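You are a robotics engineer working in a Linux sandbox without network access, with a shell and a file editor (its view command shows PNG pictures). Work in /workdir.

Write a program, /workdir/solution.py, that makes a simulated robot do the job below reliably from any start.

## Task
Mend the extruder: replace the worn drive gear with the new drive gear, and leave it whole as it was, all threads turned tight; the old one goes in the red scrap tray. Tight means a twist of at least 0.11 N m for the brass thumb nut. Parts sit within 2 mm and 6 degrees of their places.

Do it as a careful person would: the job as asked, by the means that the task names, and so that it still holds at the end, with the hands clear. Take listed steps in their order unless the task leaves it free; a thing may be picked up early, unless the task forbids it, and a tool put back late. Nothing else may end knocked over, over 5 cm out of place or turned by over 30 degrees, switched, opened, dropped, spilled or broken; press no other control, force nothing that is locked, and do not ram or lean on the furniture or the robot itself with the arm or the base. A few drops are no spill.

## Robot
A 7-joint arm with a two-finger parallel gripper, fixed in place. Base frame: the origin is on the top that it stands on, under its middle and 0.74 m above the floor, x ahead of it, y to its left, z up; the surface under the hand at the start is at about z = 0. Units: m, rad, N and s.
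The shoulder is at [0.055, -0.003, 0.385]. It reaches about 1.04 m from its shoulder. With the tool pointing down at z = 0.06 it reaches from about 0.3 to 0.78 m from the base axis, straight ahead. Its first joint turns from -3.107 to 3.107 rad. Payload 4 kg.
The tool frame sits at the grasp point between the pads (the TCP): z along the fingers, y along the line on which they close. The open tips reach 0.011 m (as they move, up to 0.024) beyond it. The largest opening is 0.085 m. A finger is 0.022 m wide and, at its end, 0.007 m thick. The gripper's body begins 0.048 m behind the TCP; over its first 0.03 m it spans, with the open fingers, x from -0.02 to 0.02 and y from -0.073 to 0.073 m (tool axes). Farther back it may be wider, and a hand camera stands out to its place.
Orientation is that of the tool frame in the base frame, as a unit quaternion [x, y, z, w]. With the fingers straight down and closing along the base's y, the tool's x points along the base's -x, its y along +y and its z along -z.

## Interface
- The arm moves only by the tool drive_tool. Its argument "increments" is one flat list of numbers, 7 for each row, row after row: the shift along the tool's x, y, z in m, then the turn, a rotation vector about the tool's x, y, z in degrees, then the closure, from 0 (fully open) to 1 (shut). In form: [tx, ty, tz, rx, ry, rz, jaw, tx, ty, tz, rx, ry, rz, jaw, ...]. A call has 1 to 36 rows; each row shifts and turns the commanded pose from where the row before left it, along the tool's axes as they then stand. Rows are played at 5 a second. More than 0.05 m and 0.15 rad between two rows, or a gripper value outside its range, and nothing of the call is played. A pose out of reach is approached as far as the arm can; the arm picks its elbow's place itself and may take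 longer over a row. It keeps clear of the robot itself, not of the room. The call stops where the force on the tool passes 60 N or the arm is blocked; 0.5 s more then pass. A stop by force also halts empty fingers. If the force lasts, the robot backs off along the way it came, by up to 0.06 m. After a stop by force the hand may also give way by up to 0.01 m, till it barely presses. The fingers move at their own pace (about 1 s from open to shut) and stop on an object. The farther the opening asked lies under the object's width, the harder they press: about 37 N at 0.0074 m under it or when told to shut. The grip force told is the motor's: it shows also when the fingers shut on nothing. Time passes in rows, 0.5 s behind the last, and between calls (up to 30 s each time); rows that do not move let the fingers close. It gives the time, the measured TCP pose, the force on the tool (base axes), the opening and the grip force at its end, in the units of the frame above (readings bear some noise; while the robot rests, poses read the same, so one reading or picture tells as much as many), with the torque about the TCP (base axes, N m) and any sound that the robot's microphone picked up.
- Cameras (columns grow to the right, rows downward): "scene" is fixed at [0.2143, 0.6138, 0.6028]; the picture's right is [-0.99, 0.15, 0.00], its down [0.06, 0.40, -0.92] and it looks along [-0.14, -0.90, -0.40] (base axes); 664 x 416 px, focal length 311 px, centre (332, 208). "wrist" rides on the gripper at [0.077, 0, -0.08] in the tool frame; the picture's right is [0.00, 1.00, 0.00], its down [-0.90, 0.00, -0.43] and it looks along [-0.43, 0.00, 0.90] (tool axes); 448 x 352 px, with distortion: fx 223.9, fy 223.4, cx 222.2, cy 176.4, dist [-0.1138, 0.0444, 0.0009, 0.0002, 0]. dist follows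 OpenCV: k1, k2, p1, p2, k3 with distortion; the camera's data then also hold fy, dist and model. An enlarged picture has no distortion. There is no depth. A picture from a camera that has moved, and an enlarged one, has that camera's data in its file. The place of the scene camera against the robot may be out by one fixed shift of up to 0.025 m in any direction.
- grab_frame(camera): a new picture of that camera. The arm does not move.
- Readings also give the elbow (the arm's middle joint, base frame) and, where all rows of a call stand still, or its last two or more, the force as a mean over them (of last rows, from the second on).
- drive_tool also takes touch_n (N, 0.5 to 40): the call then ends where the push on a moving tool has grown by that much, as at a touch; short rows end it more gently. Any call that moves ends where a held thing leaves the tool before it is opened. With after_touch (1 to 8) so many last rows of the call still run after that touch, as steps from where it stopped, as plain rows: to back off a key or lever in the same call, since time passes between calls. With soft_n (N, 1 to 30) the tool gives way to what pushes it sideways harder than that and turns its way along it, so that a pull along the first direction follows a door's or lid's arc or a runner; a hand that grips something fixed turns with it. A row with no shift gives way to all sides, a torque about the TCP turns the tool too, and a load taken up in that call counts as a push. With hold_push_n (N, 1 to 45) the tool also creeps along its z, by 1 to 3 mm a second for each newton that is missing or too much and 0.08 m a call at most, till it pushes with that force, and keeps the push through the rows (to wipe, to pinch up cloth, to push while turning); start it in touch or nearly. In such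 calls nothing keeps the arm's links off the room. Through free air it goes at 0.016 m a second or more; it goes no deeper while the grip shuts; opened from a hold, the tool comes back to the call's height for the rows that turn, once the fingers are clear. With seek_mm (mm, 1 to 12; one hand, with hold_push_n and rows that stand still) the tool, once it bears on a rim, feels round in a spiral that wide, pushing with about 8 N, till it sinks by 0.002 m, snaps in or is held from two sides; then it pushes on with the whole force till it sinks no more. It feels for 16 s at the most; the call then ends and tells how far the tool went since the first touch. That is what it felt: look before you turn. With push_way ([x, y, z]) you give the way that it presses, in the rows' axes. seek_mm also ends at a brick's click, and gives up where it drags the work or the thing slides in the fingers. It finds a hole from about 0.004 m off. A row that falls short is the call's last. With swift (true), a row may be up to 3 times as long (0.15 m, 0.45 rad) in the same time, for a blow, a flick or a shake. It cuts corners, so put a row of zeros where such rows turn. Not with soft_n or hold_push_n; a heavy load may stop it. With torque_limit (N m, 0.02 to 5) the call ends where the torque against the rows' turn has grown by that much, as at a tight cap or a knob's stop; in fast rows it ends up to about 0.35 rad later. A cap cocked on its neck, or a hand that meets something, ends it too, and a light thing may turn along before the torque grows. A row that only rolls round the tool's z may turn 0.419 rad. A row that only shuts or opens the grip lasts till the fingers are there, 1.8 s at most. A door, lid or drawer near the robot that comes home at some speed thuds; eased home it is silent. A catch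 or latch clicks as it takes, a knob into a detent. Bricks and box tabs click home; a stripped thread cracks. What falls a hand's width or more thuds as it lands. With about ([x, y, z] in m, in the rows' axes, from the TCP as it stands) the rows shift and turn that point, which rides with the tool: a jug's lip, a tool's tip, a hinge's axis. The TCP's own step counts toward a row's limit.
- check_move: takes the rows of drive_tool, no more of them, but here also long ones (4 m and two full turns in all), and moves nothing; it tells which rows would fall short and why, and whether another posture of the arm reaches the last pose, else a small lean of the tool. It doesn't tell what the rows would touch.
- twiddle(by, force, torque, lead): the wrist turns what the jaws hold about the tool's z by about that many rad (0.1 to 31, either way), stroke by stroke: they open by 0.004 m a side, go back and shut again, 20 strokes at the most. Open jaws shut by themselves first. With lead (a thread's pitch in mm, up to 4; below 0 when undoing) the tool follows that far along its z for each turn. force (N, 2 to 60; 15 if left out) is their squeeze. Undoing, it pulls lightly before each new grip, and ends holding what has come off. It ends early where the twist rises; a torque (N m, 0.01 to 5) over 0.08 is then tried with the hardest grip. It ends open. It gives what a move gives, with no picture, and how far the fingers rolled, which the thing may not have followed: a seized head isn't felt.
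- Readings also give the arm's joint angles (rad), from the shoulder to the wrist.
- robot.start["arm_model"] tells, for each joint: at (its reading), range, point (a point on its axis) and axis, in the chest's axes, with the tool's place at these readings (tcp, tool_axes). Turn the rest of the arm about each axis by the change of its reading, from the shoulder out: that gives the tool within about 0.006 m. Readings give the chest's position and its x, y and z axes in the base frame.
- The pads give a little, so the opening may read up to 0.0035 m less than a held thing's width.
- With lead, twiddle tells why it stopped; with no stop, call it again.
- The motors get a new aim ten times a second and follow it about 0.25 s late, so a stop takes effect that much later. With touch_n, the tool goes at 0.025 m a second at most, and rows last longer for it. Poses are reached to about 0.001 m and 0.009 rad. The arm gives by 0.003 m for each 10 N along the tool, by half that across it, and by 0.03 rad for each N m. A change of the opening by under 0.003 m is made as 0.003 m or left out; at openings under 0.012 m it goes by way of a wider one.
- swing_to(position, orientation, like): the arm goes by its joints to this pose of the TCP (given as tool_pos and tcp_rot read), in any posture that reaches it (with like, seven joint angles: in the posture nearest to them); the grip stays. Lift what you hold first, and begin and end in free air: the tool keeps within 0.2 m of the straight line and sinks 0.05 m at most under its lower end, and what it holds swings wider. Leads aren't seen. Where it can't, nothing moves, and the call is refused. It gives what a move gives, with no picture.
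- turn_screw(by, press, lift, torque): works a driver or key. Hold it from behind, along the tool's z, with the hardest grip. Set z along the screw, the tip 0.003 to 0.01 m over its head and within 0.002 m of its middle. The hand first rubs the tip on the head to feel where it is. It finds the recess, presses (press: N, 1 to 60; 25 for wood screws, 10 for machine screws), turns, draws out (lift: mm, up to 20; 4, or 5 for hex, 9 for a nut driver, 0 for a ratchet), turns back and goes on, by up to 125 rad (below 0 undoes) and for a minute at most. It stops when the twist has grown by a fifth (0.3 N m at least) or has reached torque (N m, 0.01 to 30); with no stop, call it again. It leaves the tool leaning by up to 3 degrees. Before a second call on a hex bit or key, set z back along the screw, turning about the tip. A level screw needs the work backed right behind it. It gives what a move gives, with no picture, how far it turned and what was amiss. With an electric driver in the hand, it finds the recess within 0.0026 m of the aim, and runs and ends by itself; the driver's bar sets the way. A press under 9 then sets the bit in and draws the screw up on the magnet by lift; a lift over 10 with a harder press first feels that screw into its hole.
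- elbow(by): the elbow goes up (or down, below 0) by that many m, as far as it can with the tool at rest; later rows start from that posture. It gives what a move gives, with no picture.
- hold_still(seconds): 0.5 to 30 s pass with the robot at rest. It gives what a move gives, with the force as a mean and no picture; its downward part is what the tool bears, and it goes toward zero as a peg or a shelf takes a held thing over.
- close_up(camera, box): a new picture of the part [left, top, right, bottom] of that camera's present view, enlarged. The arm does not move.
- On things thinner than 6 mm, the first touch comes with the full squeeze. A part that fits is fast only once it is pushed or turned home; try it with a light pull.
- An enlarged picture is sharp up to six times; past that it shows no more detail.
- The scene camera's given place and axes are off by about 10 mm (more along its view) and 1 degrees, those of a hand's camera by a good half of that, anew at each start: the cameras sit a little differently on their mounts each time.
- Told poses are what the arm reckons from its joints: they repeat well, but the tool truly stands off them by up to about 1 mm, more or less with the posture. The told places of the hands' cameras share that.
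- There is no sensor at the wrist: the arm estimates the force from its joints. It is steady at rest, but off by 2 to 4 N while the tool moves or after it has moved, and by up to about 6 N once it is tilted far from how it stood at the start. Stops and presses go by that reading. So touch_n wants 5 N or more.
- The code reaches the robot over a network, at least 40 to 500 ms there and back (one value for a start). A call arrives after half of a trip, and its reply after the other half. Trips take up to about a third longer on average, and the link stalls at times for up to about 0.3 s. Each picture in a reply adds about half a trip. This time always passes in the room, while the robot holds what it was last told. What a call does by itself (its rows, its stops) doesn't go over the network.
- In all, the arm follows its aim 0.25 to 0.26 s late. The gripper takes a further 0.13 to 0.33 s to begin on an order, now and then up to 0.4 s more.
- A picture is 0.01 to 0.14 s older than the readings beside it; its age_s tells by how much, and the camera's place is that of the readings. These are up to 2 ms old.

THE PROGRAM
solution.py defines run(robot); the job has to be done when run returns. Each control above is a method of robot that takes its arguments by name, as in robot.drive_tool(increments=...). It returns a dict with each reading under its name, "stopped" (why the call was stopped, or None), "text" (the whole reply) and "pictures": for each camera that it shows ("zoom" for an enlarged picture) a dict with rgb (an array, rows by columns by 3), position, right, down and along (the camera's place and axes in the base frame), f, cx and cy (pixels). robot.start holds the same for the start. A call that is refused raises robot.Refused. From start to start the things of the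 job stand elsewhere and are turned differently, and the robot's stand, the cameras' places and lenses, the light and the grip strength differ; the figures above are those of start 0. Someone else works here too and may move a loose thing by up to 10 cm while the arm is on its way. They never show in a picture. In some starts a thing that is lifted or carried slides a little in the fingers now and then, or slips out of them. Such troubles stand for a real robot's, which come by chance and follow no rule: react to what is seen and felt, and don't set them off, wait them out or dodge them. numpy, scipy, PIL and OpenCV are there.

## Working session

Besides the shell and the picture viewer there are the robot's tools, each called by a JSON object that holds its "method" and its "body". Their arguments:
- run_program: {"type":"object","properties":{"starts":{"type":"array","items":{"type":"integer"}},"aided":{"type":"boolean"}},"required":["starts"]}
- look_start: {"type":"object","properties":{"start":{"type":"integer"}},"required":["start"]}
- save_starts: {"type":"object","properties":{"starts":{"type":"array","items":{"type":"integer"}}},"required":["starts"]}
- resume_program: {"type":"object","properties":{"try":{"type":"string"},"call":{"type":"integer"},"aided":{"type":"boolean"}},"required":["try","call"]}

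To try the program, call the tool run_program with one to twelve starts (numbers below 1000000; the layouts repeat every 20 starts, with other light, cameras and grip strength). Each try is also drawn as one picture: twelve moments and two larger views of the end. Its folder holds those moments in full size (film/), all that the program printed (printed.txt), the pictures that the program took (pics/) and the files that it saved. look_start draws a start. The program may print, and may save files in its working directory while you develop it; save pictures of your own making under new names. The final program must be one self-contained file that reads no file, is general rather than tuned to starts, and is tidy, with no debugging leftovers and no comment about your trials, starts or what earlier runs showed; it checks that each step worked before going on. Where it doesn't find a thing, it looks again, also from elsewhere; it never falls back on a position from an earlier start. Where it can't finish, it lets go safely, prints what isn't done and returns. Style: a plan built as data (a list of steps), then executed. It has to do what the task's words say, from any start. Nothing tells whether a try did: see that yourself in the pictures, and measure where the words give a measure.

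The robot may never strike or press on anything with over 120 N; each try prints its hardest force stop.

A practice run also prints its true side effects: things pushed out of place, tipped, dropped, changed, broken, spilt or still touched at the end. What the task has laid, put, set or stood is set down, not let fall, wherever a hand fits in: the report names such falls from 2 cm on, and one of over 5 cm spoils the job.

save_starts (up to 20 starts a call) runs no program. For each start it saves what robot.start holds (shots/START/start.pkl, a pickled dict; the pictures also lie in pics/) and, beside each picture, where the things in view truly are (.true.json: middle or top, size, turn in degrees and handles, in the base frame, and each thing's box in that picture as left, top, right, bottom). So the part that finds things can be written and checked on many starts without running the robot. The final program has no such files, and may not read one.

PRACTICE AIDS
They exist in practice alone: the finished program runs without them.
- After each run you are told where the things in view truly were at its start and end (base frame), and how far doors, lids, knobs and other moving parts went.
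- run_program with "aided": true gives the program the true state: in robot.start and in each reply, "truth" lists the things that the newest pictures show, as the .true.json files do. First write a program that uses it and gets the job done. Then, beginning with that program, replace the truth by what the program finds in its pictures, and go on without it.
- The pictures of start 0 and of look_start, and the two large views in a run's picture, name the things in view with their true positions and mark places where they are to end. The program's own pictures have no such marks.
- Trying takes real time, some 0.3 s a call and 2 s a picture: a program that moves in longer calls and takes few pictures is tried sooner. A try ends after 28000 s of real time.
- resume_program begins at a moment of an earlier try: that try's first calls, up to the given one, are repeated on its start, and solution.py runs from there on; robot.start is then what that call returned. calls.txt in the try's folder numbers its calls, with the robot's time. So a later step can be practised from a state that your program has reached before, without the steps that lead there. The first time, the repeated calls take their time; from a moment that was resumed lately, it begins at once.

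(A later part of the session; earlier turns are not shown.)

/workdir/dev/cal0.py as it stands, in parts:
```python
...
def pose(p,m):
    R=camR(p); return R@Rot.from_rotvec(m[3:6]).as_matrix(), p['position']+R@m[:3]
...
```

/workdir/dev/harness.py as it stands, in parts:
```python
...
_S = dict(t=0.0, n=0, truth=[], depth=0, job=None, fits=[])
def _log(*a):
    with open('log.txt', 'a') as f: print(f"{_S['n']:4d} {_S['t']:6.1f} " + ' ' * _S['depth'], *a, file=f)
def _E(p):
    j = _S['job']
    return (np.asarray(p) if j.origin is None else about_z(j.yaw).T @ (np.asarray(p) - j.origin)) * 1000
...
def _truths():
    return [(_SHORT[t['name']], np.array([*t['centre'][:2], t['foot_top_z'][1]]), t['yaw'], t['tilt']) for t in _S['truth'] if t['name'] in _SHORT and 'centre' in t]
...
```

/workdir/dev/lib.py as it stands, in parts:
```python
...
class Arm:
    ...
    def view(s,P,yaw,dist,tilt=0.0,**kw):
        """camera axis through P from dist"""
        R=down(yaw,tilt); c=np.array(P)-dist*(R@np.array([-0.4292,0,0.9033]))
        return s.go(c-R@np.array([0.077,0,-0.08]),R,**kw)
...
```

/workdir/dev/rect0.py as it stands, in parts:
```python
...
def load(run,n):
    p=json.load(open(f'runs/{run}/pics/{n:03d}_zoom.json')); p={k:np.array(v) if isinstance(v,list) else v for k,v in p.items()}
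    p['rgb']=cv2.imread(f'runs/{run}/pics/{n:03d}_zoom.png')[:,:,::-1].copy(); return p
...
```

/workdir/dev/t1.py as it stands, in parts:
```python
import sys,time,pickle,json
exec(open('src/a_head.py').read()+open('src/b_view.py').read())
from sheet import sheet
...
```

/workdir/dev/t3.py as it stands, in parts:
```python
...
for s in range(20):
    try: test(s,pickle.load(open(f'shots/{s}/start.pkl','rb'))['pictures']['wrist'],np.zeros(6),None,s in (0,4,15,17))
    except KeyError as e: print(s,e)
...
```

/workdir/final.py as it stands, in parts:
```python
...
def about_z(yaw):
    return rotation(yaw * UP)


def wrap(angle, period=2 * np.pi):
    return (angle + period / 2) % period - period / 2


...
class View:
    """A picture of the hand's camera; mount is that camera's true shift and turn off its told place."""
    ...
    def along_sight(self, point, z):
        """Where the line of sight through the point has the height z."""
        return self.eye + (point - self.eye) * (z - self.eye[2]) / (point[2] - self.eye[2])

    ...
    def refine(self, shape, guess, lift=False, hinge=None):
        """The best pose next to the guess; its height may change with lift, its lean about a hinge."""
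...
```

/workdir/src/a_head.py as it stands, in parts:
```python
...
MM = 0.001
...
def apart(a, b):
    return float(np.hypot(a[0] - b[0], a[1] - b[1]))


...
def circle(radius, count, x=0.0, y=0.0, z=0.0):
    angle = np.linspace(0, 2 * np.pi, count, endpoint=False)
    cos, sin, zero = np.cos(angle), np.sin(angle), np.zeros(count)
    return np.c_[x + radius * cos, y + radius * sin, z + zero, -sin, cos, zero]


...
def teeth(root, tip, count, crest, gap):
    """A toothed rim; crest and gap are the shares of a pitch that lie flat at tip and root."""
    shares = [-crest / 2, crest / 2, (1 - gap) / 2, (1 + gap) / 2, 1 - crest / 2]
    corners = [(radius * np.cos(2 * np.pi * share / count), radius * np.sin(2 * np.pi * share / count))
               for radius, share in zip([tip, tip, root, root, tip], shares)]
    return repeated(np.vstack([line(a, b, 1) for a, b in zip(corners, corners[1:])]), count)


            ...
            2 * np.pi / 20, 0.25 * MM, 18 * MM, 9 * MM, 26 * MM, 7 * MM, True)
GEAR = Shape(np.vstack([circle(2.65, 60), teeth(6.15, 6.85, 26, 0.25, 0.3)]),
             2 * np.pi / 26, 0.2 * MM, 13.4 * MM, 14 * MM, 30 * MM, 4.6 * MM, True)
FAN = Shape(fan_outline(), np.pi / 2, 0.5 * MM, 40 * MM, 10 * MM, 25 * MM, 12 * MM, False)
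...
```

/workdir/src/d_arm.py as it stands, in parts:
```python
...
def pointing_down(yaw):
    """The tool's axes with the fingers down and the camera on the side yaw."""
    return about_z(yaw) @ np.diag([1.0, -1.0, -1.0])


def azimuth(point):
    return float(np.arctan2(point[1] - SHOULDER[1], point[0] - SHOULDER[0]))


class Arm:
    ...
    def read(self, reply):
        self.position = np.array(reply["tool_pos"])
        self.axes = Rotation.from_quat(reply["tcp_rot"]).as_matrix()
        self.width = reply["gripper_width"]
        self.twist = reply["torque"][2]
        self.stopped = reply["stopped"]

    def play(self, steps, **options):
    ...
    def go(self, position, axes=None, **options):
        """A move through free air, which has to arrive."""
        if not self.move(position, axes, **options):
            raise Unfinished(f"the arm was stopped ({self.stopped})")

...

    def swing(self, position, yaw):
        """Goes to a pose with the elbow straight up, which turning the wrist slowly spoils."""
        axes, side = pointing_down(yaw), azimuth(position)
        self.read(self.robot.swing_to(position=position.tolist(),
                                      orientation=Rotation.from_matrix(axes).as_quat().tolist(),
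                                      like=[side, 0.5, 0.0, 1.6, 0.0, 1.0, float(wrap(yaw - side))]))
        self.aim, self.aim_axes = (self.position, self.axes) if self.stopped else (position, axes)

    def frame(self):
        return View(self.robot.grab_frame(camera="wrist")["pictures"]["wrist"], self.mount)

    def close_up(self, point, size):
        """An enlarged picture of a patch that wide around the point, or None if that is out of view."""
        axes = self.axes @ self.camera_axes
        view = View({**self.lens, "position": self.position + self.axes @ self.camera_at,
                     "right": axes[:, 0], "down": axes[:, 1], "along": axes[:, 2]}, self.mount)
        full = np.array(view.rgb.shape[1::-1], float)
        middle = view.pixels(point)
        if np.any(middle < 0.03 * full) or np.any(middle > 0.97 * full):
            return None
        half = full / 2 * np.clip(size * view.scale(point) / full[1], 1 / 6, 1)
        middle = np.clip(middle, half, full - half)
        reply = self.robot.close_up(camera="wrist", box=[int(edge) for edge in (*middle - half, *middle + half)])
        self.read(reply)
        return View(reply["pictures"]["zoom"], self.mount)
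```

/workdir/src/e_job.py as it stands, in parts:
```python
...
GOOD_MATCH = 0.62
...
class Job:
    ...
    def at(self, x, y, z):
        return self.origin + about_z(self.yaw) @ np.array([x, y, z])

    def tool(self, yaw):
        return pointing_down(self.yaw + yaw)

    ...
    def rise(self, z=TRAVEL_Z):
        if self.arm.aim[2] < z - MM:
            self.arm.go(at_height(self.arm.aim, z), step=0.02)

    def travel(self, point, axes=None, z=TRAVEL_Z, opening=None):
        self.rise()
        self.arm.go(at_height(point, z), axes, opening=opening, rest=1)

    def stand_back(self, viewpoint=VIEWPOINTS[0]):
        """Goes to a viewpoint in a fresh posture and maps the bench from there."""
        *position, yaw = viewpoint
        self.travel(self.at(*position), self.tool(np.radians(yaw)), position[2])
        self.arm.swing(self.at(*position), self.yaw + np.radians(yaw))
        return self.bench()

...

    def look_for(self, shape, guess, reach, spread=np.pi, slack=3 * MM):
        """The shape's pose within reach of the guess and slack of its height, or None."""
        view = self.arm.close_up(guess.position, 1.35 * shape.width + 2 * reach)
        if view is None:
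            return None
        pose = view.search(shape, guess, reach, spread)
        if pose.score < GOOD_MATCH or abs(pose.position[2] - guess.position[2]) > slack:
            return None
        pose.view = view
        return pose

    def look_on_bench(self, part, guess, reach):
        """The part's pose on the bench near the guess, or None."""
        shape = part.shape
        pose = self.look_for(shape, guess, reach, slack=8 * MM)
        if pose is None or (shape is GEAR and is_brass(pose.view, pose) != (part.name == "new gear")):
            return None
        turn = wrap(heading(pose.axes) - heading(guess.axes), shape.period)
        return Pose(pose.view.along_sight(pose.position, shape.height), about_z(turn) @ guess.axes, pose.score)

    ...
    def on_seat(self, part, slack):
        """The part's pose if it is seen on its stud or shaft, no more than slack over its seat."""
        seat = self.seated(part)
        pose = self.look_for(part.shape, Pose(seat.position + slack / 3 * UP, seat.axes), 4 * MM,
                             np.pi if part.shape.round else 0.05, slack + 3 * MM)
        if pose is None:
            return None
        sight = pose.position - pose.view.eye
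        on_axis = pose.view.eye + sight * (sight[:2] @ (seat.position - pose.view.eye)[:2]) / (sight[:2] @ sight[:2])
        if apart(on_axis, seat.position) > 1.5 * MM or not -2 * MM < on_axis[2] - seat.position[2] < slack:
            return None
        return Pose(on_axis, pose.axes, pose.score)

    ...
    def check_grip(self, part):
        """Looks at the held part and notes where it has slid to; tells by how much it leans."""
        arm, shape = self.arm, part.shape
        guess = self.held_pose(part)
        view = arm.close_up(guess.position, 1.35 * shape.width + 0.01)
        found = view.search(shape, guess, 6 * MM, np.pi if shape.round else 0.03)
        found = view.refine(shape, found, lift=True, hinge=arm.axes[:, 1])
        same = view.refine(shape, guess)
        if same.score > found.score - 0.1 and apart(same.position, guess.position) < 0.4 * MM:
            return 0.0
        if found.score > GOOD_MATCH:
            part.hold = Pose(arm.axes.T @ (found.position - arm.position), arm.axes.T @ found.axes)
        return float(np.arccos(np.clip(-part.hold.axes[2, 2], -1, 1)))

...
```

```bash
_SHORT = {'brass thumb nut': 'nut', 'extruder fan': 'fan', 'extruder heat sink': 'sink', 'worn drive gear': 'worn', 'new drive gear': 'new', 'red scrap tray': 'tray'}
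def _truths():
    return [(_SHORT[t['name']], np.array([*t['centre'][:2], t['foot_top_z'][1]]), t['yaw'], t['tilt']) for t in _S['truth'] if t['name'] in _SHORT and 'centre' in t]
def _near(p):
    T = _truths()
    if not T: return ''
    n, c, y, tl = min(T, key=lambda t: np.linalg.norm(t[1] - p))
    return f"true {n} {_E(c)} yaw {y - np.degrees(_S['job'].yaw):.0f} tilt {tl}"
def _fmt(x):
    if isinstance(x, Part): return x.name
    if isinstance(x, Pose): return f"<{_E(x.position)} {np.degrees(wrap(heading(x.axes) - _S['job'].yaw)):.1f} s{x.score:.2f}>"
    if isinstance(x, Shape): return [k for k, v in globals().items() if v is x][0]
    if isinstance(x, np.ndarray): return str(_E(x)) if x.shape == (3,) else '.'
    if isinstance(x, (float, np.floating)): return f'{x:.4g}'
    if isinstance(x, tuple): return '(' + ','.join(map(_fmt, x)) + ')'
    if isinstance(x, (Bench, View)): return '.'
    return str(x)
class _Rec:
    def __init__(s, r): s._r = r; s.start = r.start; s.Refused = r.Refused
    def __getattr__(s, name):
        def call(**kw):
            r = getattr(s._r, name)(**kw); _S['n'] += 1; _S['t'] = r.get('time_s', _S['t'])
            if r.get('pictures') and 'truth' in r: _S['truth'] = r['truth']
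            if name == 'grab_frame': _log('frame', [(n, _E(c).round().tolist(), tl) for n, c, y, tl in _truths()])
            elif name not in ('close_up', 'check_move'):
                known = ('time_s', 'tool_pos', 'tcp_rot', 'wrist_force', 'torque', 'gripper_width', 'gripper_force', 'joint angles', 'elbow', 'chest position', 'chest axes', "joints allow a turn about the tool's z of", 'mean force')
                extra = [l[:60] if "row's line" in l else l[:300] for l in r['text'].split('\n') if l.split(':')[0] not in known]
                R = Rotation.from_quat(r['tcp_rot']).as_matrix()
                _log(f"~{name[:5]} {len(kw.get('increments', [])) // 7} {[k for k in kw if k.endswith(('_n', '_mm'))] or ''} p={_E(r['tool_pos'])} y={np.degrees(heading(R) - _S['job'].yaw) % 360:.1f} F={r['wrist_force']} Tz={r['torque'][2]} w={r['gripper_width'] * 1000:.1f} g={r['gripper_force']} j3={r['joint angles'][2]:.2f}", extra or '')
            return r
        return call
def _wrap(cls, name, enter=True):
    f = getattr(cls, name)
    @functools.wraps(f)
    def g(self, *a, **k):
        if cls is Job: _S['job'] = self
        head = f"{name}({', '.join(map(_fmt, a))})"
        if enter: _log('>', head)
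        _S['depth'] += 1
        try: r = f(self, *a, **k)
        except BaseException as e:
            _S['depth'] -= 1; _log('!', name, repr(e)); raise
        _S['depth'] -= 1
        if r is not None or not enter: _log('=', head if not enter else name, '->', _fmt(r), _near(r.position) if isinstance(r, Pose) else '')
        if name in ('check_grip', 'pick_up', 'take') and a[0].hold is not None:
            _log('  hold', a[0].hold.position * 1000, 'lean %.1f' % np.degrees(np.arcsin(a[0].hold.axes[0, 2])), _fmt(self.held_pose(a[0])), _near(self.held_pose(a[0]).position))
        if name == 'calibrate': _log('  mount', self.arm.mount * 1000, self.origin * 1000, np.degrees(self.yaw))
        return r
    setattr(cls, name, g)
for _n in [n for n, v in vars(Job).items() if callable(v) and not n.startswith('_') and n not in ('at', 'tool', 'seated', 'rise', 'travel', 'bench', 'hand_room', 'held_pose', 'rolls', 'until_done', 'fitting_axes', 'look_for')]:
    _wrap(Job, _n, _n not in ('look_on_bench', 'on_seat', 'nut_top', 'free_spot', 'grip_yaw', 'look_for_cover', 'twist_nut', 'take', 'check_grip'))
_search = View.search
def _search2(self, shape, guess, reach, spread=np.pi):
    r = _search(self, shape, guess, reach, spread)
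    self.n = _S['n']; arm = _S['job'].arm
    _S['fits'].append(dict(n=_S['n'], shape=_fmt(shape), guess=(guess.position, guess.axes), reach=reach, spread=spread, out=(r.position, r.axes, r.score), mount=arm.mount.copy(), truth=_truths(), tool=(arm.position, arm.axes), held=arm.held_width, E=(_S['job'].origin, _S['job'].yaw), pic={k: v for k, v in self.picture.items() if k != 'rgb'}))
    _log('  search', _fmt(shape), _fmt(r), _near(r.position))
    return r
View.search = _search2
PLAN = [(t, getattr(Job, s.__name__), n) for t, s, n in PLAN]
_run = run
def run(robot):
    try: _run(_Rec(robot))
    except BaseException:
        _log(traceback.format_exc()); print(traceback.format_exc()[-600:])
    finally:
        pickle.dump(_S['fits'], open('fits.pkl', 'wb'))
E
cat > build.sh <<'E'
#!/bin/sh
cd /workdir
cat src/*.py > final.py
if [ "$1" = final ]; then cp final.py solution.py; else cat final.py dev/harness.py $1 > solution.py; fi
python3 -c "import ast;ast.parse(open('solution.py').read())" && wc -l final.py
E
chmod +x build.sh
cat > dev/short.py <<'E'
PLAN = [p for p in PLAN if p[0] in ("find the extruder", "measure the extruder", "find the new gear")]
def _test(job):
    part = job.parts['new gear']; job.until_done(part, lambda p: (job.pick_up(p), job.rise(), job.check_grip(p), job.park(p)))
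PLAN.append(('test', _test, None))
E
./build.sh dev/short.py; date
```

```text
1058 final.py
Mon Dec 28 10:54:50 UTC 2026
```

{"method": "run_program", "body": {"starts": [1,8,11,13,16,19], "aided": true}}

```text
start 1: the program ran to its end; ended at 11 s after 4 calls; force stops 0; side effects: none; picture: runs/011_start1/film.png
truly, at the start (base frame, m): new drive gear middle [0.171, 0.242, 0.007], turned -158.0 degrees; extruder heat sink middle [0.317, 0.15, 0.069], turned -135.0 degrees; extruder fan middle [0.317, 0.15, 0.079], turned -135.0 degrees; brass thumb nut middle [0.317, 0.172, 0.089], turned -135.0 degrees; brass thumb nut middle [0.317, 0.128, 0.089], turned -135.0 degrees; red scrap tray top [0.338, 0.327, 0.004], turned -135.0 degrees; leaflet middle [0.438, -0.102, 0.133], turned -142.0 degrees
truly, at the end (base frame, m): new drive gear middle [0.171, 0.242, 0.007], turned -158.0 degrees; extruder heat sink middle [0.317, 0.15, 0.069], turned -135.0 degrees; extruder fan middle [0.317, 0.15, 0.079], turned -135.0 degrees; brass thumb nut middle [0.317, 0.172, 0.089], turned -135.0 degrees; brass thumb nut middle [0.317, 0.128, 0.089], turned -135.0 degrees; red scrap tray top [0.338, 0.327, 0.004], turned -135.0 degrees; leaflet middle [0.438, -0.102, 0.133], turned -142.0 degrees
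    try: r = f(self, *a, **k)
             ~^^^^^^^^^^^^^^^
  File "solution.py", line 548, in find_extruder
    pose = self.look_for_cover(at_height(spot, COVER_TOP))
  File "solution.py", line 1109, in g
    try: r = f(self, *a, **k)
             ~^^^^^^^^^^^^^^^
  File "solution.py", line 557, in look_for_cover
    view = self.arm.close_up(point, 0.13)
  File "solution.py", line 439, in close_up
    self.read(reply)
    ~~~~~~~~~^^^^^^^
  File "solution.py", line 347, in read
    self.position = np.array(reply["tool_pos"])
                             ~~~~~^^^^^^^^^^^^
KeyError: 'tool_pos'

start 8: the program ran to its end; ended at 11 s after 4 calls; force stops 0; side effects: none; picture: runs/011_start8/film.png
truly, at the start (base frame, m): new drive gear middle [0.443, -0.357, 0.007], turned 88.0 degrees; extruder heat sink middle [0.282, -0.43, 0.069], turned 90.0 degrees; extruder fan middle [0.282, -0.43, 0.079], turned 90.0 degrees; red scrap tray top [0.392, -0.57, 0.004], turned 90.0 degrees
truly, at the end (base frame, m): new drive gear middle [0.443, -0.357, 0.007], turned 88.0 degrees; extruder heat sink middle [0.282, -0.43, 0.069], turned 90.0 degrees; extruder fan middle [0.282, -0.43, 0.079], turned 90.0 degrees; brass thumb nut middle [0.297, -0.446, 0.089], turned 90.0 degrees; brass thumb nut middle [0.266, -0.415, 0.089], turned 90.0 degrees; red scrap tray top [0.392, -0.57, 0.004], turned 90.0 degrees
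    try: r = f(self, *a, **k)
             ~^^^^^^^^^^^^^^^
  File "solution.py", line 548, in find_extruder
    pose = self.look_for_cover(at_height(spot, COVER_TOP))
  File "solution.py", line 1109, in g
    try: r = f(self, *a, **k)
             ~^^^^^^^^^^^^^^^
  File "solution.py", line 557, in look_for_cover
    view = self.arm.close_up(point, 0.13)
  File "solution.py", line 439, in close_up
    self.read(reply)
    ~~~~~~~~~^^^^^^^
  File "solution.py", line 347, in read
    self.position = np.array(reply["tool_pos"])
                             ~~~~~^^^^^^^^^^^^
KeyError: 'tool_pos'

start 11: the program ran to its end; ended at 11 s after 4 calls; force stops 0; side effects: none; picture: runs/011_start11/film.png
truly, at the start (base frame, m): extruder heat sink middle [0.317, 0.15, 0.069], turned -135.0 degrees; extruder fan middle [0.317, 0.15, 0.079], turned -135.0 degrees; red scrap tray top [0.338, 0.327, 0.004], turned -135.0 degrees; leaflet middle [0.409, -0.057, 0.133], turned -115.0 degrees; red scrap tray middle [0.338, 0.327, 0.01], turned -135.0 degrees
truly, at the end (base frame, m): new drive gear middle [0.275, 0.201, 0.007], turned -154.0 degrees; extruder heat sink middle [0.317, 0.15, 0.069], turned -135.0 degrees; extruder fan middle [0.317, 0.15, 0.079], turned -135.0 degrees; brass thumb nut middle [0.317, 0.172, 0.089], turned -135.0 degrees; brass thumb nut middle [0.317, 0.128, 0.089], turned -135.0 degrees; red scrap tray top [0.338, 0.327, 0.004], turned -135.0 degrees; leaflet middle [0.409, -0.057, 0.133], turned -115.0 degrees
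    try: r = f(self, *a, **k)
             ~^^^^^^^^^^^^^^^
  File "solution.py", line 548, in find_extruder
    pose = self.look_for_cover(at_height(spot, COVER_TOP))
  File "solution.py", line 1109, in g
    try: r = f(self, *a, **k)
             ~^^^^^^^^^^^^^^^
  File "solution.py", line 557, in look_for_cover
    view = self.arm.close_up(point, 0.13)
  File "solution.py", line 439, in close_up
    self.read(reply)
    ~~~~~~~~~^^^^^^^
  File "solution.py", line 347, in read
    self.position = np.array(reply["tool_pos"])
                             ~~~~~^^^^^^^^^^^^
KeyError: 'tool_pos'

start 13: the program ran to its end; ended at 2 s after 2 calls; force stops 0; side effects: none; picture: runs/011_start13/film.png
truly, at the start (base frame, m): new drive gear middle [0.419, 0.347, 0.007], turned -160.0 degrees; extruder heat sink middle [0.43, 0.282, 0.069], turned -180.0 degrees; extruder fan middle [0.43, 0.282, 0.079], turned -180.0 degrees; brass thumb nut middle [0.446, 0.298, 0.089], turned -180.0 degrees; brass thumb nut middle [0.414, 0.266, 0.089], turned -180.0 degrees; red scrap tray top [0.57, 0.392, 0.004], turned 180.0 degrees
truly, at the end (base frame, m): new drive gear middle [0.419, 0.347, 0.007], turned -160.0 degrees; extruder heat sink middle [0.43, 0.282, 0.069], turned -180.0 degrees; extruder fan middle [0.43, 0.282, 0.079], turned -180.0 degrees; brass thumb nut middle [0.446, 0.298, 0.089], turned -180.0 degrees; brass thumb nut middle [0.414, 0.266, 0.089], turned -180.0 degrees; red scrap tray top [0.57, 0.392, 0.004], turned 180.0 degrees
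Stopped: it found no way there; nothing moved. Not done: find the extruder; measure the extruder; find the new gear; test.

start 16: the program ran to its end; ended at 10 s after 4 calls; force stops 0; side effects: none; picture: runs/011_start16/film.png
truly, at the start (base frame, m): extruder heat sink middle [0.317, 0.15, 0.069], turned -135.0 degrees; extruder fan middle [0.317, 0.15, 0.079], turned -135.0 degrees; brass thumb nut middle [0.317, 0.172, 0.089], turned -135.0 degrees; brass thumb nut middle [0.317, 0.128, 0.089], turned -135.0 degrees; red scrap tray top [0.338, 0.327, 0.004], turned -135.0 degrees; leaflet middle [0.403, -0.105, 0.133], turned -116.0 degrees
truly, at the end (base frame, m): new drive gear middle [0.24, 0.221, 0.007], turned -105.0 degrees; extruder heat sink middle [0.317, 0.15, 0.069], turned -135.0 degrees; extruder fan middle [0.317, 0.15, 0.079], turned -135.0 degrees; brass thumb nut middle [0.317, 0.172, 0.089], turned -135.0 degrees; brass thumb nut middle [0.317, 0.128, 0.089], turned -135.0 degrees; red scrap tray top [0.338, 0.327, 0.004], turned -135.0 degrees; leaflet middle [0.403, -0.105, 0.133], turned -116.0 degrees
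    try: r = f(self, *a, **k)
             ~^^^^^^^^^^^^^^^
  File "solution.py", line 548, in find_extruder
    pose = self.look_for_cover(at_height(spot, COVER_TOP))
  File "solution.py", line 1109, in g
    try: r = f(self, *a, **k)
             ~^^^^^^^^^^^^^^^
  File "solution.py", line 557, in look_for_cover
    view = self.arm.close_up(point, 0.13)
  File "solution.py", line 439, in close_up
    self.read(reply)
    ~~~~~~~~~^^^^^^^
  File "solution.py", line 347, in read
    self.position = np.array(reply["tool_pos"])
                             ~~~~~^^^^^^^^^^^^
KeyError: 'tool_pos'

start 19: the program ran to its end; ended at 8 s after 4 calls; force stops 0; side effects: none; picture: runs/011_start19/film.png
truly, at the start (base frame, m): new drive gear middle [0.444, -0.434, 0.007], turned 78.0 degrees; extruder heat sink middle [0.282, -0.43, 0.069], turned 90.0 degrees; extruder fan middle [0.282, -0.43, 0.079], turned 90.0 degrees; brass thumb nut middle [0.297, -0.446, 0.089], turned 90.0 degrees; brass thumb nut middle [0.266, -0.415, 0.089], turned 90.0 degrees; red scrap tray top [0.392, -0.57, 0.004], turned 90.0 degrees; leaflet middle [0.086, -0.367, 0.133], turned 99.0 degrees; red scrap tray middle [0.392, -0.57, 0.01], turned 90.0 degrees; nozzle case middle [0.377, -0.725, 0.025], turned 90.0 degrees
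truly, at the end (base frame, m): new drive gear middle [0.444, -0.434, 0.007], turned 78.0 degrees; extruder heat sink middle [0.282, -0.43, 0.069], turned 90.0 degrees; extruder fan middle [0.282, -0.43, 0.079], turned 90.0 degrees; brass thumb nut middle [0.297, -0.446, 0.089], turned 90.0 degrees; brass thumb nut middle [0.266, -0.415, 0.089], turned 90.0 degrees; red scrap tray top [0.392, -0.57, 0.004], turned 90.0 degrees; leaflet middle [0.086, -0.367, 0.133], turned 99.0 degrees
    try: r = f(self, *a, **k)
             ~^^^^^^^^^^^^^^^
  File "solution.py", line 548, in find_extruder
    pose = self.look_for_cover(at_height(spot, COVER_TOP))
  File "solution.py", line 1109, in g
    try: r = f(self, *a, **k)
             ~^^^^^^^^^^^^^^^
  File "solution.py", line 557, in look_for_cover
    view = self.arm.close_up(point, 0.13)
  File "solution.py", line 439, in close_up
    self.read(reply)
    ~~~~~~~~~^^^^^^^
  File "solution.py", line 347, in read
    self.position = np.array(reply["tool_pos"])
                             ~~~~~^^^^^^^^^^^^
KeyError: 'tool_pos'
```

```bash
cd /workdir && python3 - <<'E'
s=open('src/d_arm.py').read()
s=s.replace("        self.read(reply)\n        return View(reply","        return View(reply")
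s=s.replace('''        self.stopped = reply["stopped"]
''','''        self.wrist = reply["joint angles"][6]
        self.stopped = reply["stopped"]
''')
old=s[s.index("    def swing("):s.index("    def frame(")]
new='''    def take_posture(self, position, yaw):
        """Goes to a pose the way round that the wrist allows, then sets the elbow straight up."""
        axes, side = pointing_down(yaw), azimuth(position)
        wrist = float(wrap(yaw - side))
        turn = wrist - self.wrist + side - azimuth(self.aim)
        if abs(turn) > 2.0:
            self.go(self.aim, about_z(turn / 2) @ self.aim_axes)
        self.go(position, axes)
        try:
            self.read(self.robot.swing_to(position=position.tolist(),
                                          orientation=Rotation.from_matrix(axes).as_quat().tolist(),
                                          like=[side, 0.5, 0.0, 1.6, 0.0, 1.0, wrist]))
        except self.robot.Refused:
            return
        self.aim, self.aim_axes = (self.position, self.axes) if self.stopped else (position, axes)

'''
s=s.replace(old,new)
open('src/d_arm.py','w').write(s)
s=open('src/e_job.py').read()
s=s.replace("arm.swing(","arm.take_posture(")
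s=s.replace("        self.travel(self.at(*position), self.tool(np.radians(yaw)), position[2])\n","        self.rise()\n")
open('src/e_job.py','w').write(s)
s=open('dev/harness.py').read()
s=s.replace("print(traceback.format_exc()[-600:])","print(traceback.format_exc()[-120:])")
open('dev/harness.py','w').write(s)
E
./build.sh dev/short.py; cat runs/011_start13/log.txt; grep -c . runs/011_start1/log.txt; cat runs/011_start1/log.txt | head -8
```

```text
1066 final.py
   0    0.0  > find_extruder()
   1    1.6   ~drive 5  p=[106.7 447.3 420. ] y=179.8 F=[-1.6, 1.4, 0.9] Tz=-0.14 w=85.3 g=0.0 j3=-0.13 
   1    1.6  ! find_extruder Refused('it found no way there; nothing moved')
   1    1.6  > withdraw()
30
   0    0.0  > find_extruder()
   1    1.2   ~drive 3  p=[488.9 -65.2 420. ] y=179.9 F=[1.1, -0.6, -0.8] Tz=-0.14 w=85.1 g=0.0 j3=0.86 
   2    9.9   ~swing 0  p=[470.2 -62.7 419.5] y=351.4 F=[1.8, -0.6, -0.3] Tz=-0.18 w=85.1 g=0.1 j3=0.04 
   3    9.9   frame [('new', [171.0, 242.0, 14.0], 0), ('sink', [317.0, 150.0, 75.0], 0), ('fan', [317.0, 150.0, 84.0], 0), ('nut', [317.0, 172.0, 93.0], 0), ('nut', [317.0, 128.0, 93.0], 0)]
   4    9.9   ! look_for_cover KeyError('tool_pos')
   4    9.9  ! find_extruder KeyError('tool_pos')
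   4    9.9  Traceback (most recent call last):
  File "solution.py", line 1132, in run
```

{"method": "run_program", "body": {"starts": [1,11,13], "aided": true}}

```text
start 1: the program ran to its end; ended at 65 s after 51 calls; force stops 0; side effects: none; picture: runs/012_start1/film.png
truly, at the start (base frame, m): new drive gear middle [0.171, 0.242, 0.007], turned -158.0 degrees; extruder heat sink middle [0.317, 0.15, 0.069], turned -135.0 degrees; extruder fan middle [0.317, 0.15, 0.079], turned -135.0 degrees; brass thumb nut middle [0.317, 0.172, 0.089], turned -135.0 degrees; brass thumb nut middle [0.317, 0.128, 0.089], turned -135.0 degrees; red scrap tray top [0.338, 0.327, 0.004], turned -135.0 degrees; leaflet middle [0.438, -0.102, 0.133], turned -142.0 degrees
truly, at the end (base frame, m): new drive gear middle [0.245, 0.228, 0.007], turned 172.0 degrees; extruder heat sink middle [0.317, 0.15, 0.069], turned -135.0 degrees; extruder fan middle [0.317, 0.15, 0.079], turned -135.0 degrees; brass thumb nut middle [0.317, 0.172, 0.089], turned -135.0 degrees; brass thumb nut middle [0.317, 0.128, 0.089], turned -135.0 degrees; red scrap tray top [0.338, 0.327, 0.004], turned -135.0 degrees; red scrap tray middle [0.338, 0.327, 0.01], turned -135.0 degrees; nozzle case middle [0.458, 0.426, 0.025], turned -135.0 degrees; leaflet middle [0.438, -0.102, 0.133], turned -142.0 degrees; nozzle wire case middle [0.43, 0.489, 0.031], turned -135.0 degrees

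start 11: the program ran to its end; ended at 74 s after 51 calls; force stops 0; side effects: none; picture: runs/012_start11/film.png
truly, at the start (base frame, m): extruder heat sink middle [0.317, 0.15, 0.069], turned -135.0 degrees; extruder fan middle [0.317, 0.15, 0.079], turned -135.0 degrees; red scrap tray top [0.338, 0.327, 0.004], turned -135.0 degrees; leaflet middle [0.409, -0.057, 0.133], turned -115.0 degrees; red scrap tray middle [0.338, 0.327, 0.01], turned -135.0 degrees
truly, at the end (base frame, m): new drive gear middle [0.244, 0.228, 0.007], turned 116.0 degrees; extruder heat sink middle [0.317, 0.15, 0.069], turned -135.0 degrees; extruder fan middle [0.317, 0.15, 0.079], turned -135.0 degrees; brass thumb nut middle [0.317, 0.172, 0.089], turned -135.0 degrees; brass thumb nut middle [0.317, 0.128, 0.089], turned -135.0 degrees; red scrap tray top [0.338, 0.327, 0.004], turned -135.0 degrees; red scrap tray middle [0.338, 0.327, 0.01], turned -135.0 degrees; leaflet middle [0.409, -0.057, 0.133], turned -115.0 degrees; nozzle case middle [0.458, 0.426, 0.025], turned -135.0 degrees; nozzle wire case middle [0.43, 0.489, 0.031], turned -135.0 degrees

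start 13: the program ran to its end; ended at 60 s after 54 calls; force stops 0; side effects: none; picture: runs/012_start13/film.png
truly, at the start (base frame, m): new drive gear middle [0.419, 0.347, 0.007], turned -160.0 degrees; extruder heat sink middle [0.43, 0.282, 0.069], turned -180.0 degrees; extruder fan middle [0.43, 0.282, 0.079], turned -180.0 degrees; brass thumb nut middle [0.446, 0.298, 0.089], turned -180.0 degrees; brass thumb nut middle [0.414, 0.266, 0.089], turned -180.0 degrees; red scrap tray top [0.57, 0.392, 0.004], turned 180.0 degrees
truly, at the end (base frame, m): new drive gear middle [0.442, 0.366, 0.007], turned 155.0 degrees; extruder heat sink middle [0.43, 0.282, 0.069], turned -180.0 degrees; extruder fan middle [0.43, 0.282, 0.079], turned -180.0 degrees; brass thumb nut middle [0.446, 0.298, 0.089], turned -180.0 degrees; brass thumb nut middle [0.414, 0.266, 0.089], turned -180.0 degrees; red scrap tray top [0.57, 0.392, 0.004], turned 180.0 degrees; red scrap tray middle [0.57, 0.392, 0.01], turned 180.0 degrees; leaflet middle [0.364, 0.073, 0.133], turned -167.0 degrees; nozzle case middle [0.725, 0.377, 0.025], turned 180.0 degrees; nozzle wire case middle [0.75, 0.442, 0.031], turned 180.0 degrees
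```

```bash
cd /workdir; cut -c1-175 runs/012_start1/log.txt
```

```text
   0    0.0  > find_extruder()
   1    1.2   ~drive 3  p=[489.  -65.  420.8] y=179.9 F=[0.8, -0.6, -1.1] Tz=-0.07 w=85.1 g=0.0 j3=0.86 
   2    4.0   ~drive 10  p=[489.3 -65.8 419.9] y=257.8 F=[0.4, -1.8, -0.1] Tz=-0.31 w=85.1 g=0.1 j3=0.56 
   3    7.1   ~drive 12  p=[469.7 -62.2 419.9] y=351.6 F=[0.1, -1.4, 0.3] Tz=-0.09 w=85.1 g=0.1 j3=0.26 
   4    8.7   ~swing 0  p=[470.  -63.3 420.1] y=351.5 F=[-0.2, -0.7, -0.2] Tz=-0.22 w=85.1 g=0.0 j3=0.02 
   5    8.7   frame [('new', [171.0, 242.0, 14.0], 0), ('sink', [317.0, 150.0, 75.0], 0), ('fan', [317.0, 150.0, 84.0], 0), ('nut', [317.0, 172.0, 93.0], 0), ('nut', [317.0, 1
   6    8.7      search HUB <[324.9 150.2  92.8] 9.7 s1.45> true fan [317. 150.  84.] yaw -135 tilt 0
   6    8.7      search COVER <[322.5 152.7  88.2] 44.2 s1.22> true fan [317. 150.  84.] yaw -135 tilt 0
   6    8.7   = look_for_cover([330.  146.7  84. ]) -> <[320.2 155.   84. ] 44.2 s0.00> true fan [317. 150.  84.] yaw -135 tilt 0
   6    8.7   > confirm_extruder(<[320.2 155.   84. ] 44.2 s0.00>)
   7   12.0    ~drive 8  p=[320.  154.8 359.2] y=30.5 F=[0.8, 0.4, -0.6] Tz=-0.12 w=85.1 g=0.0 j3=-0.31 
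   8   12.0       search HUB <[318.9 154.3  94.7] 8.9 s1.45> true fan [317. 150.  84.] yaw -135 tilt 0
   8   12.0       search COVER <[317.8 153.7  89.2] 44.1 s1.15> true fan [317. 150.  84.] yaw -135 tilt 0
   8   12.0    = look_for_cover([320.2 155.   84. ]) -> <[316.8 153.1  84. ] 44.1 s0.00> true fan [317. 150.  84.] yaw -135 tilt 0
   9   12.0    frame [('new', [171.0, 242.0, 14.0], 0), ('sink', [317.0, 150.0, 75.0], 0), ('fan', [317.0, 150.0, 84.0], 0), ('nut', [317.0, 172.0, 93.0], 0), ('nut', [317.0, 
   9   12.0   = confirm_extruder -> True 
   9   12.0  > calibrate()
  10   15.3   ~drive 7  p=[  0.3 -29.7 360.1] y=215.2 F=[1.4, -1.9, 0.5] Tz=-0.18 w=85.1 g=0.0 j3=-0.39 
  11   16.2   ~swing 0  p=[  0.3 -29.6 360.2] y=215.0 F=[1.3, -2.0, 0.4] Tz=-0.18 w=85.1 g=0.1 j3=-0.39 
  12   17.9   ~drive 5  p=[  0.6 -30.3 259.9] y=215.0 F=[1.8, -0.9, -0.3] Tz=-0.19 w=85.1 g=0.1 j3=-0.38 
  13   17.9     search COVER <[ 1.7 -2.2 87.7] 0.0 s1.18> true fan [ 2.   2.4 84. ] yaw -359 tilt 0
  14   20.4   ~drive 7  p=[ -0.3 -20.4 240.1] y=179.9 F=[-0.4, -2.0, 2.3] Tz=-0.35 w=85.1 g=0.1 j3=-0.25 
  15   20.4     search COVER <[-2.4  1.6 83.8] -0.2 s1.22> true fan [ 0.4  4.6 84. ] yaw -359 tilt 0
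  16   22.6   ~drive 5  p=[  0.5  -0.6 140.4] y=180.0 F=[1.4, -0.9, 0.8] Tz=-0.18 w=85.1 g=0.0 j3=-0.13 
  17   22.6     search COVER <[-0.9  0.2 83.3] 0.1 s1.22> true fan [-0.9 -0.1 84. ] yaw -359 tilt 0
  18   24.7   ~drive 4  p=[ 39.2  -0.4 140.3] y=179.8 F=[1.2, -1.7, 0.1] Tz=-0.12 w=85.1 g=0.0 j3=-0.11 
  19   24.7     search COVER <[ 0.5  0.4 83.7] 0.1 s1.26> true fan [-0.9  0.3 84. ] yaw -359 tilt 0
  20   26.6   ~drive 4  p=[-10.1 -40.7 140.1] y=179.7 F=[1.2, -1.9, 0.6] Tz=-0.31 w=85.1 g=0.1 j3=-0.12 
  21   26.6     search COVER <[ 0.2 -0.3 83.7] 0.0 s1.15> true fan [-0.6  0.1 84. ] yaw -360 tilt 0
  22   29.6   ~drive 9  p=[  0.1  -0.2 140.7] y=230.2 F=[1.7, -1.0, 0.9] Tz=-0.27 w=85.1 g=0.1 j3=-0.34 
  23   29.6     search COVER <[-0.   0.1 84.2] 0.1 s1.16> true fan [-0.5  0.1 84. ] yaw -360 tilt 0
  24   32.8   ~drive 10  p=[ -0.1  -0.1 140.6] y=290.1 F=[0.8, -1.3, 0.1] Tz=-0.24 w=85.1 g=0.0 j3=-0.61 
  25   32.8     search COVER <[-0.1 -0.3 84.5] 0.2 s1.18> true fan [-0.3  0.  84. ] yaw -360 tilt 0
  25   32.8    mount [  1.5   2.9   3.7   4.9   7.3 -13.5] [316.7 149.9   0. ] 224.99420158516406
  25   32.8  > find(new gear)
  25   32.8   > stand_back((0,-0.09,0.22,215))
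  26   36.0    ~drive 10  p=[ -0.1 -90.7 220.3] y=215.0 F=[2.4, -1.3, 0.3] Tz=-0.28 w=85.1 g=0.1 j3=-0.52 
  27   36.9    ~swing 0  p=[ -0.  -90.5 220.1] y=215.2 F=[2.3, -1.3, 0.4] Tz=-0.31 w=85.1 g=0.1 j3=-0.52 
  28   36.9    frame [('new', [38.0, -168.0, 14.0], 0), ('sink', [-0.0, 0.0, 75.0], 0), ('fan', [-0.0, 0.0, 84.0], 0), ('nut', [-16.0, -15.0, 93.0], 0), ('nut', [15.0, 16.0, 9
  28   36.9   = stand_back -> . 
  28   36.9   > spot_part(new gear, .)
  29   36.9       search GEAR <[  35.3 -166.9   21.3] 133.8 s1.34> true new [  37.9 -168.2   14. ] yaw -383 tilt 0
  29   36.9    = look_on_bench(new gear, <[  35.9 -167.4   14. ] 135.0 s0.00>, 0.012) -> <[  37.8 -167.8   14. ] 133.8 s1.34> true new [  37.9 -168.2   14. ] yaw -383 tilt 0
  29   36.9   = spot_part -> True 
  29   36.9  > pick_up(new gear)
  30   39.5   ~drive 4  p=[  38.1 -168.1  140.4] y=214.9 F=[0.2, -0.1, 0.2] Tz=-0.34 w=28.3 g=0.1 j3=-0.25 
  31   39.5      search GEAR <[  36.4 -169.2   18.6] 133.9 s1.31> true new [  37.9 -168.2   14. ] yaw -383 tilt 0
  31   39.5   = look_on_bench(new gear, <[  37.8 -167.8   14. ] 133.8 s1.34>, 0.012) -> <[  37.8 -168.3   14. ] 133.9 s1.31> true new [  37.9 -168.2   14. ] yaw -383 tilt 0
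  32   39.5   frame [('new', [38.0, -168.0, 14.0], 0), ('sink', [-0.0, 0.0, 75.0], 0), ('fan', [-0.0, 0.0, 84.0], 0), ('nut', [-16.0, -15.0, 93.0], 0), ('nut', [15.0, 16.0, 93
  32   39.5   = grip_yaw(new gear, .) -> 3.665 
  33   42.2   ~drive 2  p=[  38.  -168.5  140.2] y=210.1 F=[1.1, -0.9, 0.0] Tz=-0.14 w=28.3 g=0.1 j3=-0.23 
  34   43.6   ~drive 4  p=[  38.3 -168.    55. ] y=210.1 F=[0.3, -1.1, 0.3] Tz=-0.09 w=22.4 g=0.1 j3=0.10 
  35   43.6      search GEAR <[  36.2 -169.3   16.3] 134.0 s1.36> true new [  37.9 -168.2   14. ] yaw -383 tilt 0
  35   43.6   = look_on_bench(new gear, <[  37.8 -168.3   14. ] 133.9 s1.31>, 0.005) -> <[  37.4 -168.6   14. ] 134.0 s1.36> true new [  37.9 -168.2   14. ] yaw -383 tilt 0
  36   45.0   ~drive 1  p=[  36.8 -168.5   54.9] y=210.1 F=[0.2, -1.2, -0.3] Tz=-0.05 w=22.4 g=0.0 j3=0.09 
  37   47.1   ~drive 7 ['touch_n'] p=[  37.4 -168.7   29.3] y=210.1 F=[0.7, -1.6, 0.6] Tz=-0.01 w=22.4 g=0.0 j3=0.14 
  38   48.2   ~drive 2  p=[  37.5 -168.6   29.5] y=210.1 F=[0.6, -1.7, 0.6] Tz=0.0 w=22.4 g=0.1 j3=0.14 
  39   48.2      search GEAR <[  36.3 -168.9   15.6] 120.0 s1.28> true new [  37.9 -168.2   14. ] yaw -383 tilt 0
  39   48.2   = look_on_bench(new gear, <[  37.4 -168.6   14. ] 134.0 s1.36>, 0.003) -> <[  37.4 -168.3   14. ] 133.9 s1.28> true new [  37.9 -168.2   14. ] yaw -383 tilt 0
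  40   50.6    ~drive 2  p=[  37.5 -168.5   29.5] y=210.1 F=[0.5, -1.6, 0.6] Tz=-0.03 w=14.1 g=41.9 j3=0.14 
  40   50.6   = take(new gear, <[  37.4 -168.3   14. ] 133.9 s1.28>) -> True 
  40   50.6     hold [ 0.   0.2 15.5] lean 0.0 <[  37.4 -168.3   14. ] 133.9 s0.00> true new [  37.9 -168.2   14. ] yaw -383 tilt 0
  41   50.6      search GEAR <[  36.5 -169.2   15.4] 133.9 s1.21> true new [  37.9 -168.2   14. ] yaw -383 tilt 0
  41   50.6   = look_on_bench(new gear, <[  37.4 -168.3   14. ] 133.9 s1.28>, 0.003) -> <[  37.5 -168.6   14. ] 133.9 s1.21> true new [  37.9 -168.2   14. ] yaw -383 tilt 0
  41   50.6    hold [ 0.1 -0.1 15.5] lean 0.0 <[  37.5 -168.6   14. ] 133.9 s0.00> true new [  37.9 -168.2   14. ] yaw -383 tilt 0
  42   53.0  ~drive 6  p=[  37.3 -168.5  140.2] y=210.1 F=[1.0, 0.7, -0.9] Tz=-0.11 w=14.1 g=41.8 j3=-0.22 
  43   53.0     search GEAR <[  35.8 -169.2  126.2] 133.8 s1.14> true new [  37.9 -168.2  124. ] yaw -383 tilt 0
  43   53.0  = check_grip(new gear) -> 0.003028 
  43   53.0    hold [ 1.6  0.2 14. ] lean 0.1 <[  35.8 -169.1  126.2] 133.9 s0.00> true new [  37.9 -168.2  124. ] yaw -383 tilt 0
  43   53.0  > park(new gear)
  44   53.0   frame [('new', [38.0, -168.0, 124.0], 0), ('sink', [-0.0, 0.0, 75.0], 0), ('fan', [-0.0, 0.0, 84.0], 0), ('nut', [-16.0, -15.0, 93.0], 0), ('nut', [15.0, 16.0, 9
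  44   53.0   = free_spot(new gear, .) -> ([  -4.2 -106.1    0. ],3.142) 
  45   55.5   ~drive 5  p=[  -3.5 -105.7  139.3] y=180.0 F=[1.4, -1.1, 0.2] Tz=-0.11 w=14.1 g=42.0 j3=-0.15 
  46   55.5   frame [('new', [-3.0, -106.0, 124.0], 0), ('sink', [-0.0, 0.0, 75.0], 0), ('fan', [-0.0, 0.0, 84.0], 0), ('nut', [-16.0, -15.0, 93.0], 0), ('nut', [15.0, 16.0, 9
  46   55.5   > set_down(new gear)
  47   57.4    ~drive 4  p=[  -4.  -106.    41.6] y=180.1 F=[1.0, -1.2, 0.4] Tz=-0.25 w=14.1 g=41.9 j3=0.04 
  48   59.8    ~drive 11 ['touch_n'] p=[  -4.3 -105.7   29.5] y=180.0 F=[2.1, -0.7, 1.6] Tz=-0.3 w=14.1 g=41.8 j3=0.05 ['stopped in row 9: the force on the tool changed by as 
  49   61.3    ~drive 2  p=[  -4.3 -105.7   29.4] y=180.0 F=[2.0, -0.9, 1.3] Tz=-0.3 w=17.7 g=0.2 j3=0.05 
  50   63.2    ~drive 6  p=[  -3.8 -106.   140.6] y=180.0 F=[2.0, -0.7, -1.6] Tz=-0.19 w=17.7 g=0.0 j3=-0.15 
  50   63.2  > withdraw()
  51   64.8   ~drive 4  p=[ -0.  -80.4 250.1] y=180.1 F=[1.1, -1.7, 0.5] Tz=-0.16 w=17.7 g=0.1 j3=-0.32 
```

```bash
cd /workdir && python3 - <<'E'
import pickle
print([ [round(v,1) for v in pickle.load(open(f'shots/{s}/start.pkl','rb'))['joint angles'][1:]] for s in range(20)])
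s=open('src/a_head.py').read()
s=s.replace("circle(2.65, 60), teeth(6.15, 6.85, 26","circle(2.68, 60), teeth(6.27, 6.98, 26").replace("13.4 * MM","13.6 * MM")
open('src/a_head.py','w').write(s)
s=open('src/e_job.py').read()
s=s.replace("abs(pose.position[2] - guess.position[2]) > slack:","abs(pose.position[2] - guess.position[2]) > slack + 0.035 * (view.eye[2] - guess.position[2]):")
s=s.replace("spread=np.pi, slack=3 * MM","spread=np.pi, slack=MM").replace("pose = self.look_for(shape, guess, reach, slack=8 * MM)","pose = self.look_for(shape, guess, reach)").replace("0.05, slack + 3 * MM)","0.05, slack)")
old=s[s.index("        same = view.refine(shape, guess)"):s.index("        if found.score > GOOD_MATCH:\n            part.hold")]
new='''        if apart(view.along_sight(found.position, guess.position[2]), guess.position) < 0.5 * MM:
            return 0.0
'''
s=s.replace(old,new)
open('src/e_job.py','w').write(s)
s=open('dev/harness.py').read()
s=s.replace("_log('frame', [(n, _E(c).round().tolist(), tl) for n, c, y, tl in _truths()])","_log('frame', ' '.join(f\"{n}({','.join(str(int(round(v))) for v in _E(c))}{'/%d' % tl if tl else ''})\" for n, c, y, tl in _truths()))")
s=s.replace("yaw {y - np.degrees(_S['job'].yaw):.0f}","yaw {(y - np.degrees(_S['job'].yaw) + 180) % 360 - 180:.0f}")
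open('dev/harness.py','w').write(s)
E
./build.sh
```

```text
[[0.6, 0.1, 1.5, -0.0, 1.1, -2.1], [0.4, 0.8, 1.6, -0.3, 1.3, -2.7], [0.5, 0.1, 1.4, -0.0, 1.2, -2.3], [0.6, -0.1, 1.4, 0.1, 1.1, 1.9], [0.5, -0.3, 1.4, 0.2, 1.3, 2.5], [0.5, 0.2, 1.4, -0.1, 1.2, -2.2], [0.4, -0.1, 1.7, 0.1, 1.0, 2.1], [0.5, -0.1, 1.6, 0.1, 1.1, 1.8], [0.6, 0.8, 1.6, -0.5, 1.2, -2.5], [0.4, -0.1, 1.4, 0.0, 1.3, 1.8], [0.5, -0.3, 1.3, 0.1, 1.3, 2.5], [0.7, -1.0, 1.5, 0.6, 1.3, 2.5], [0.5, 0.0, 1.6, -0.0, 1.1, -2.1], [0.4, -0.1, 1.6, 0.0, 1.1, 1.6], [0.4, -1.0, 1.6, 0.3, 1.3, 2.5], [0.6, 0.1, 1.5, -0.0, 1.1, -2.3], [0.5, 0.9, 1.4, -0.4, 1.4, -2.7], [0.3, 0.1, 1.6, -0.0, 1.3, -2.0], [0.3, -0.1, 1.5, 0.0, 1.3, 1.8], [0.6, 0.1, 1.4, -0.0, 1.1, -1.6]]
1065 final.py
```

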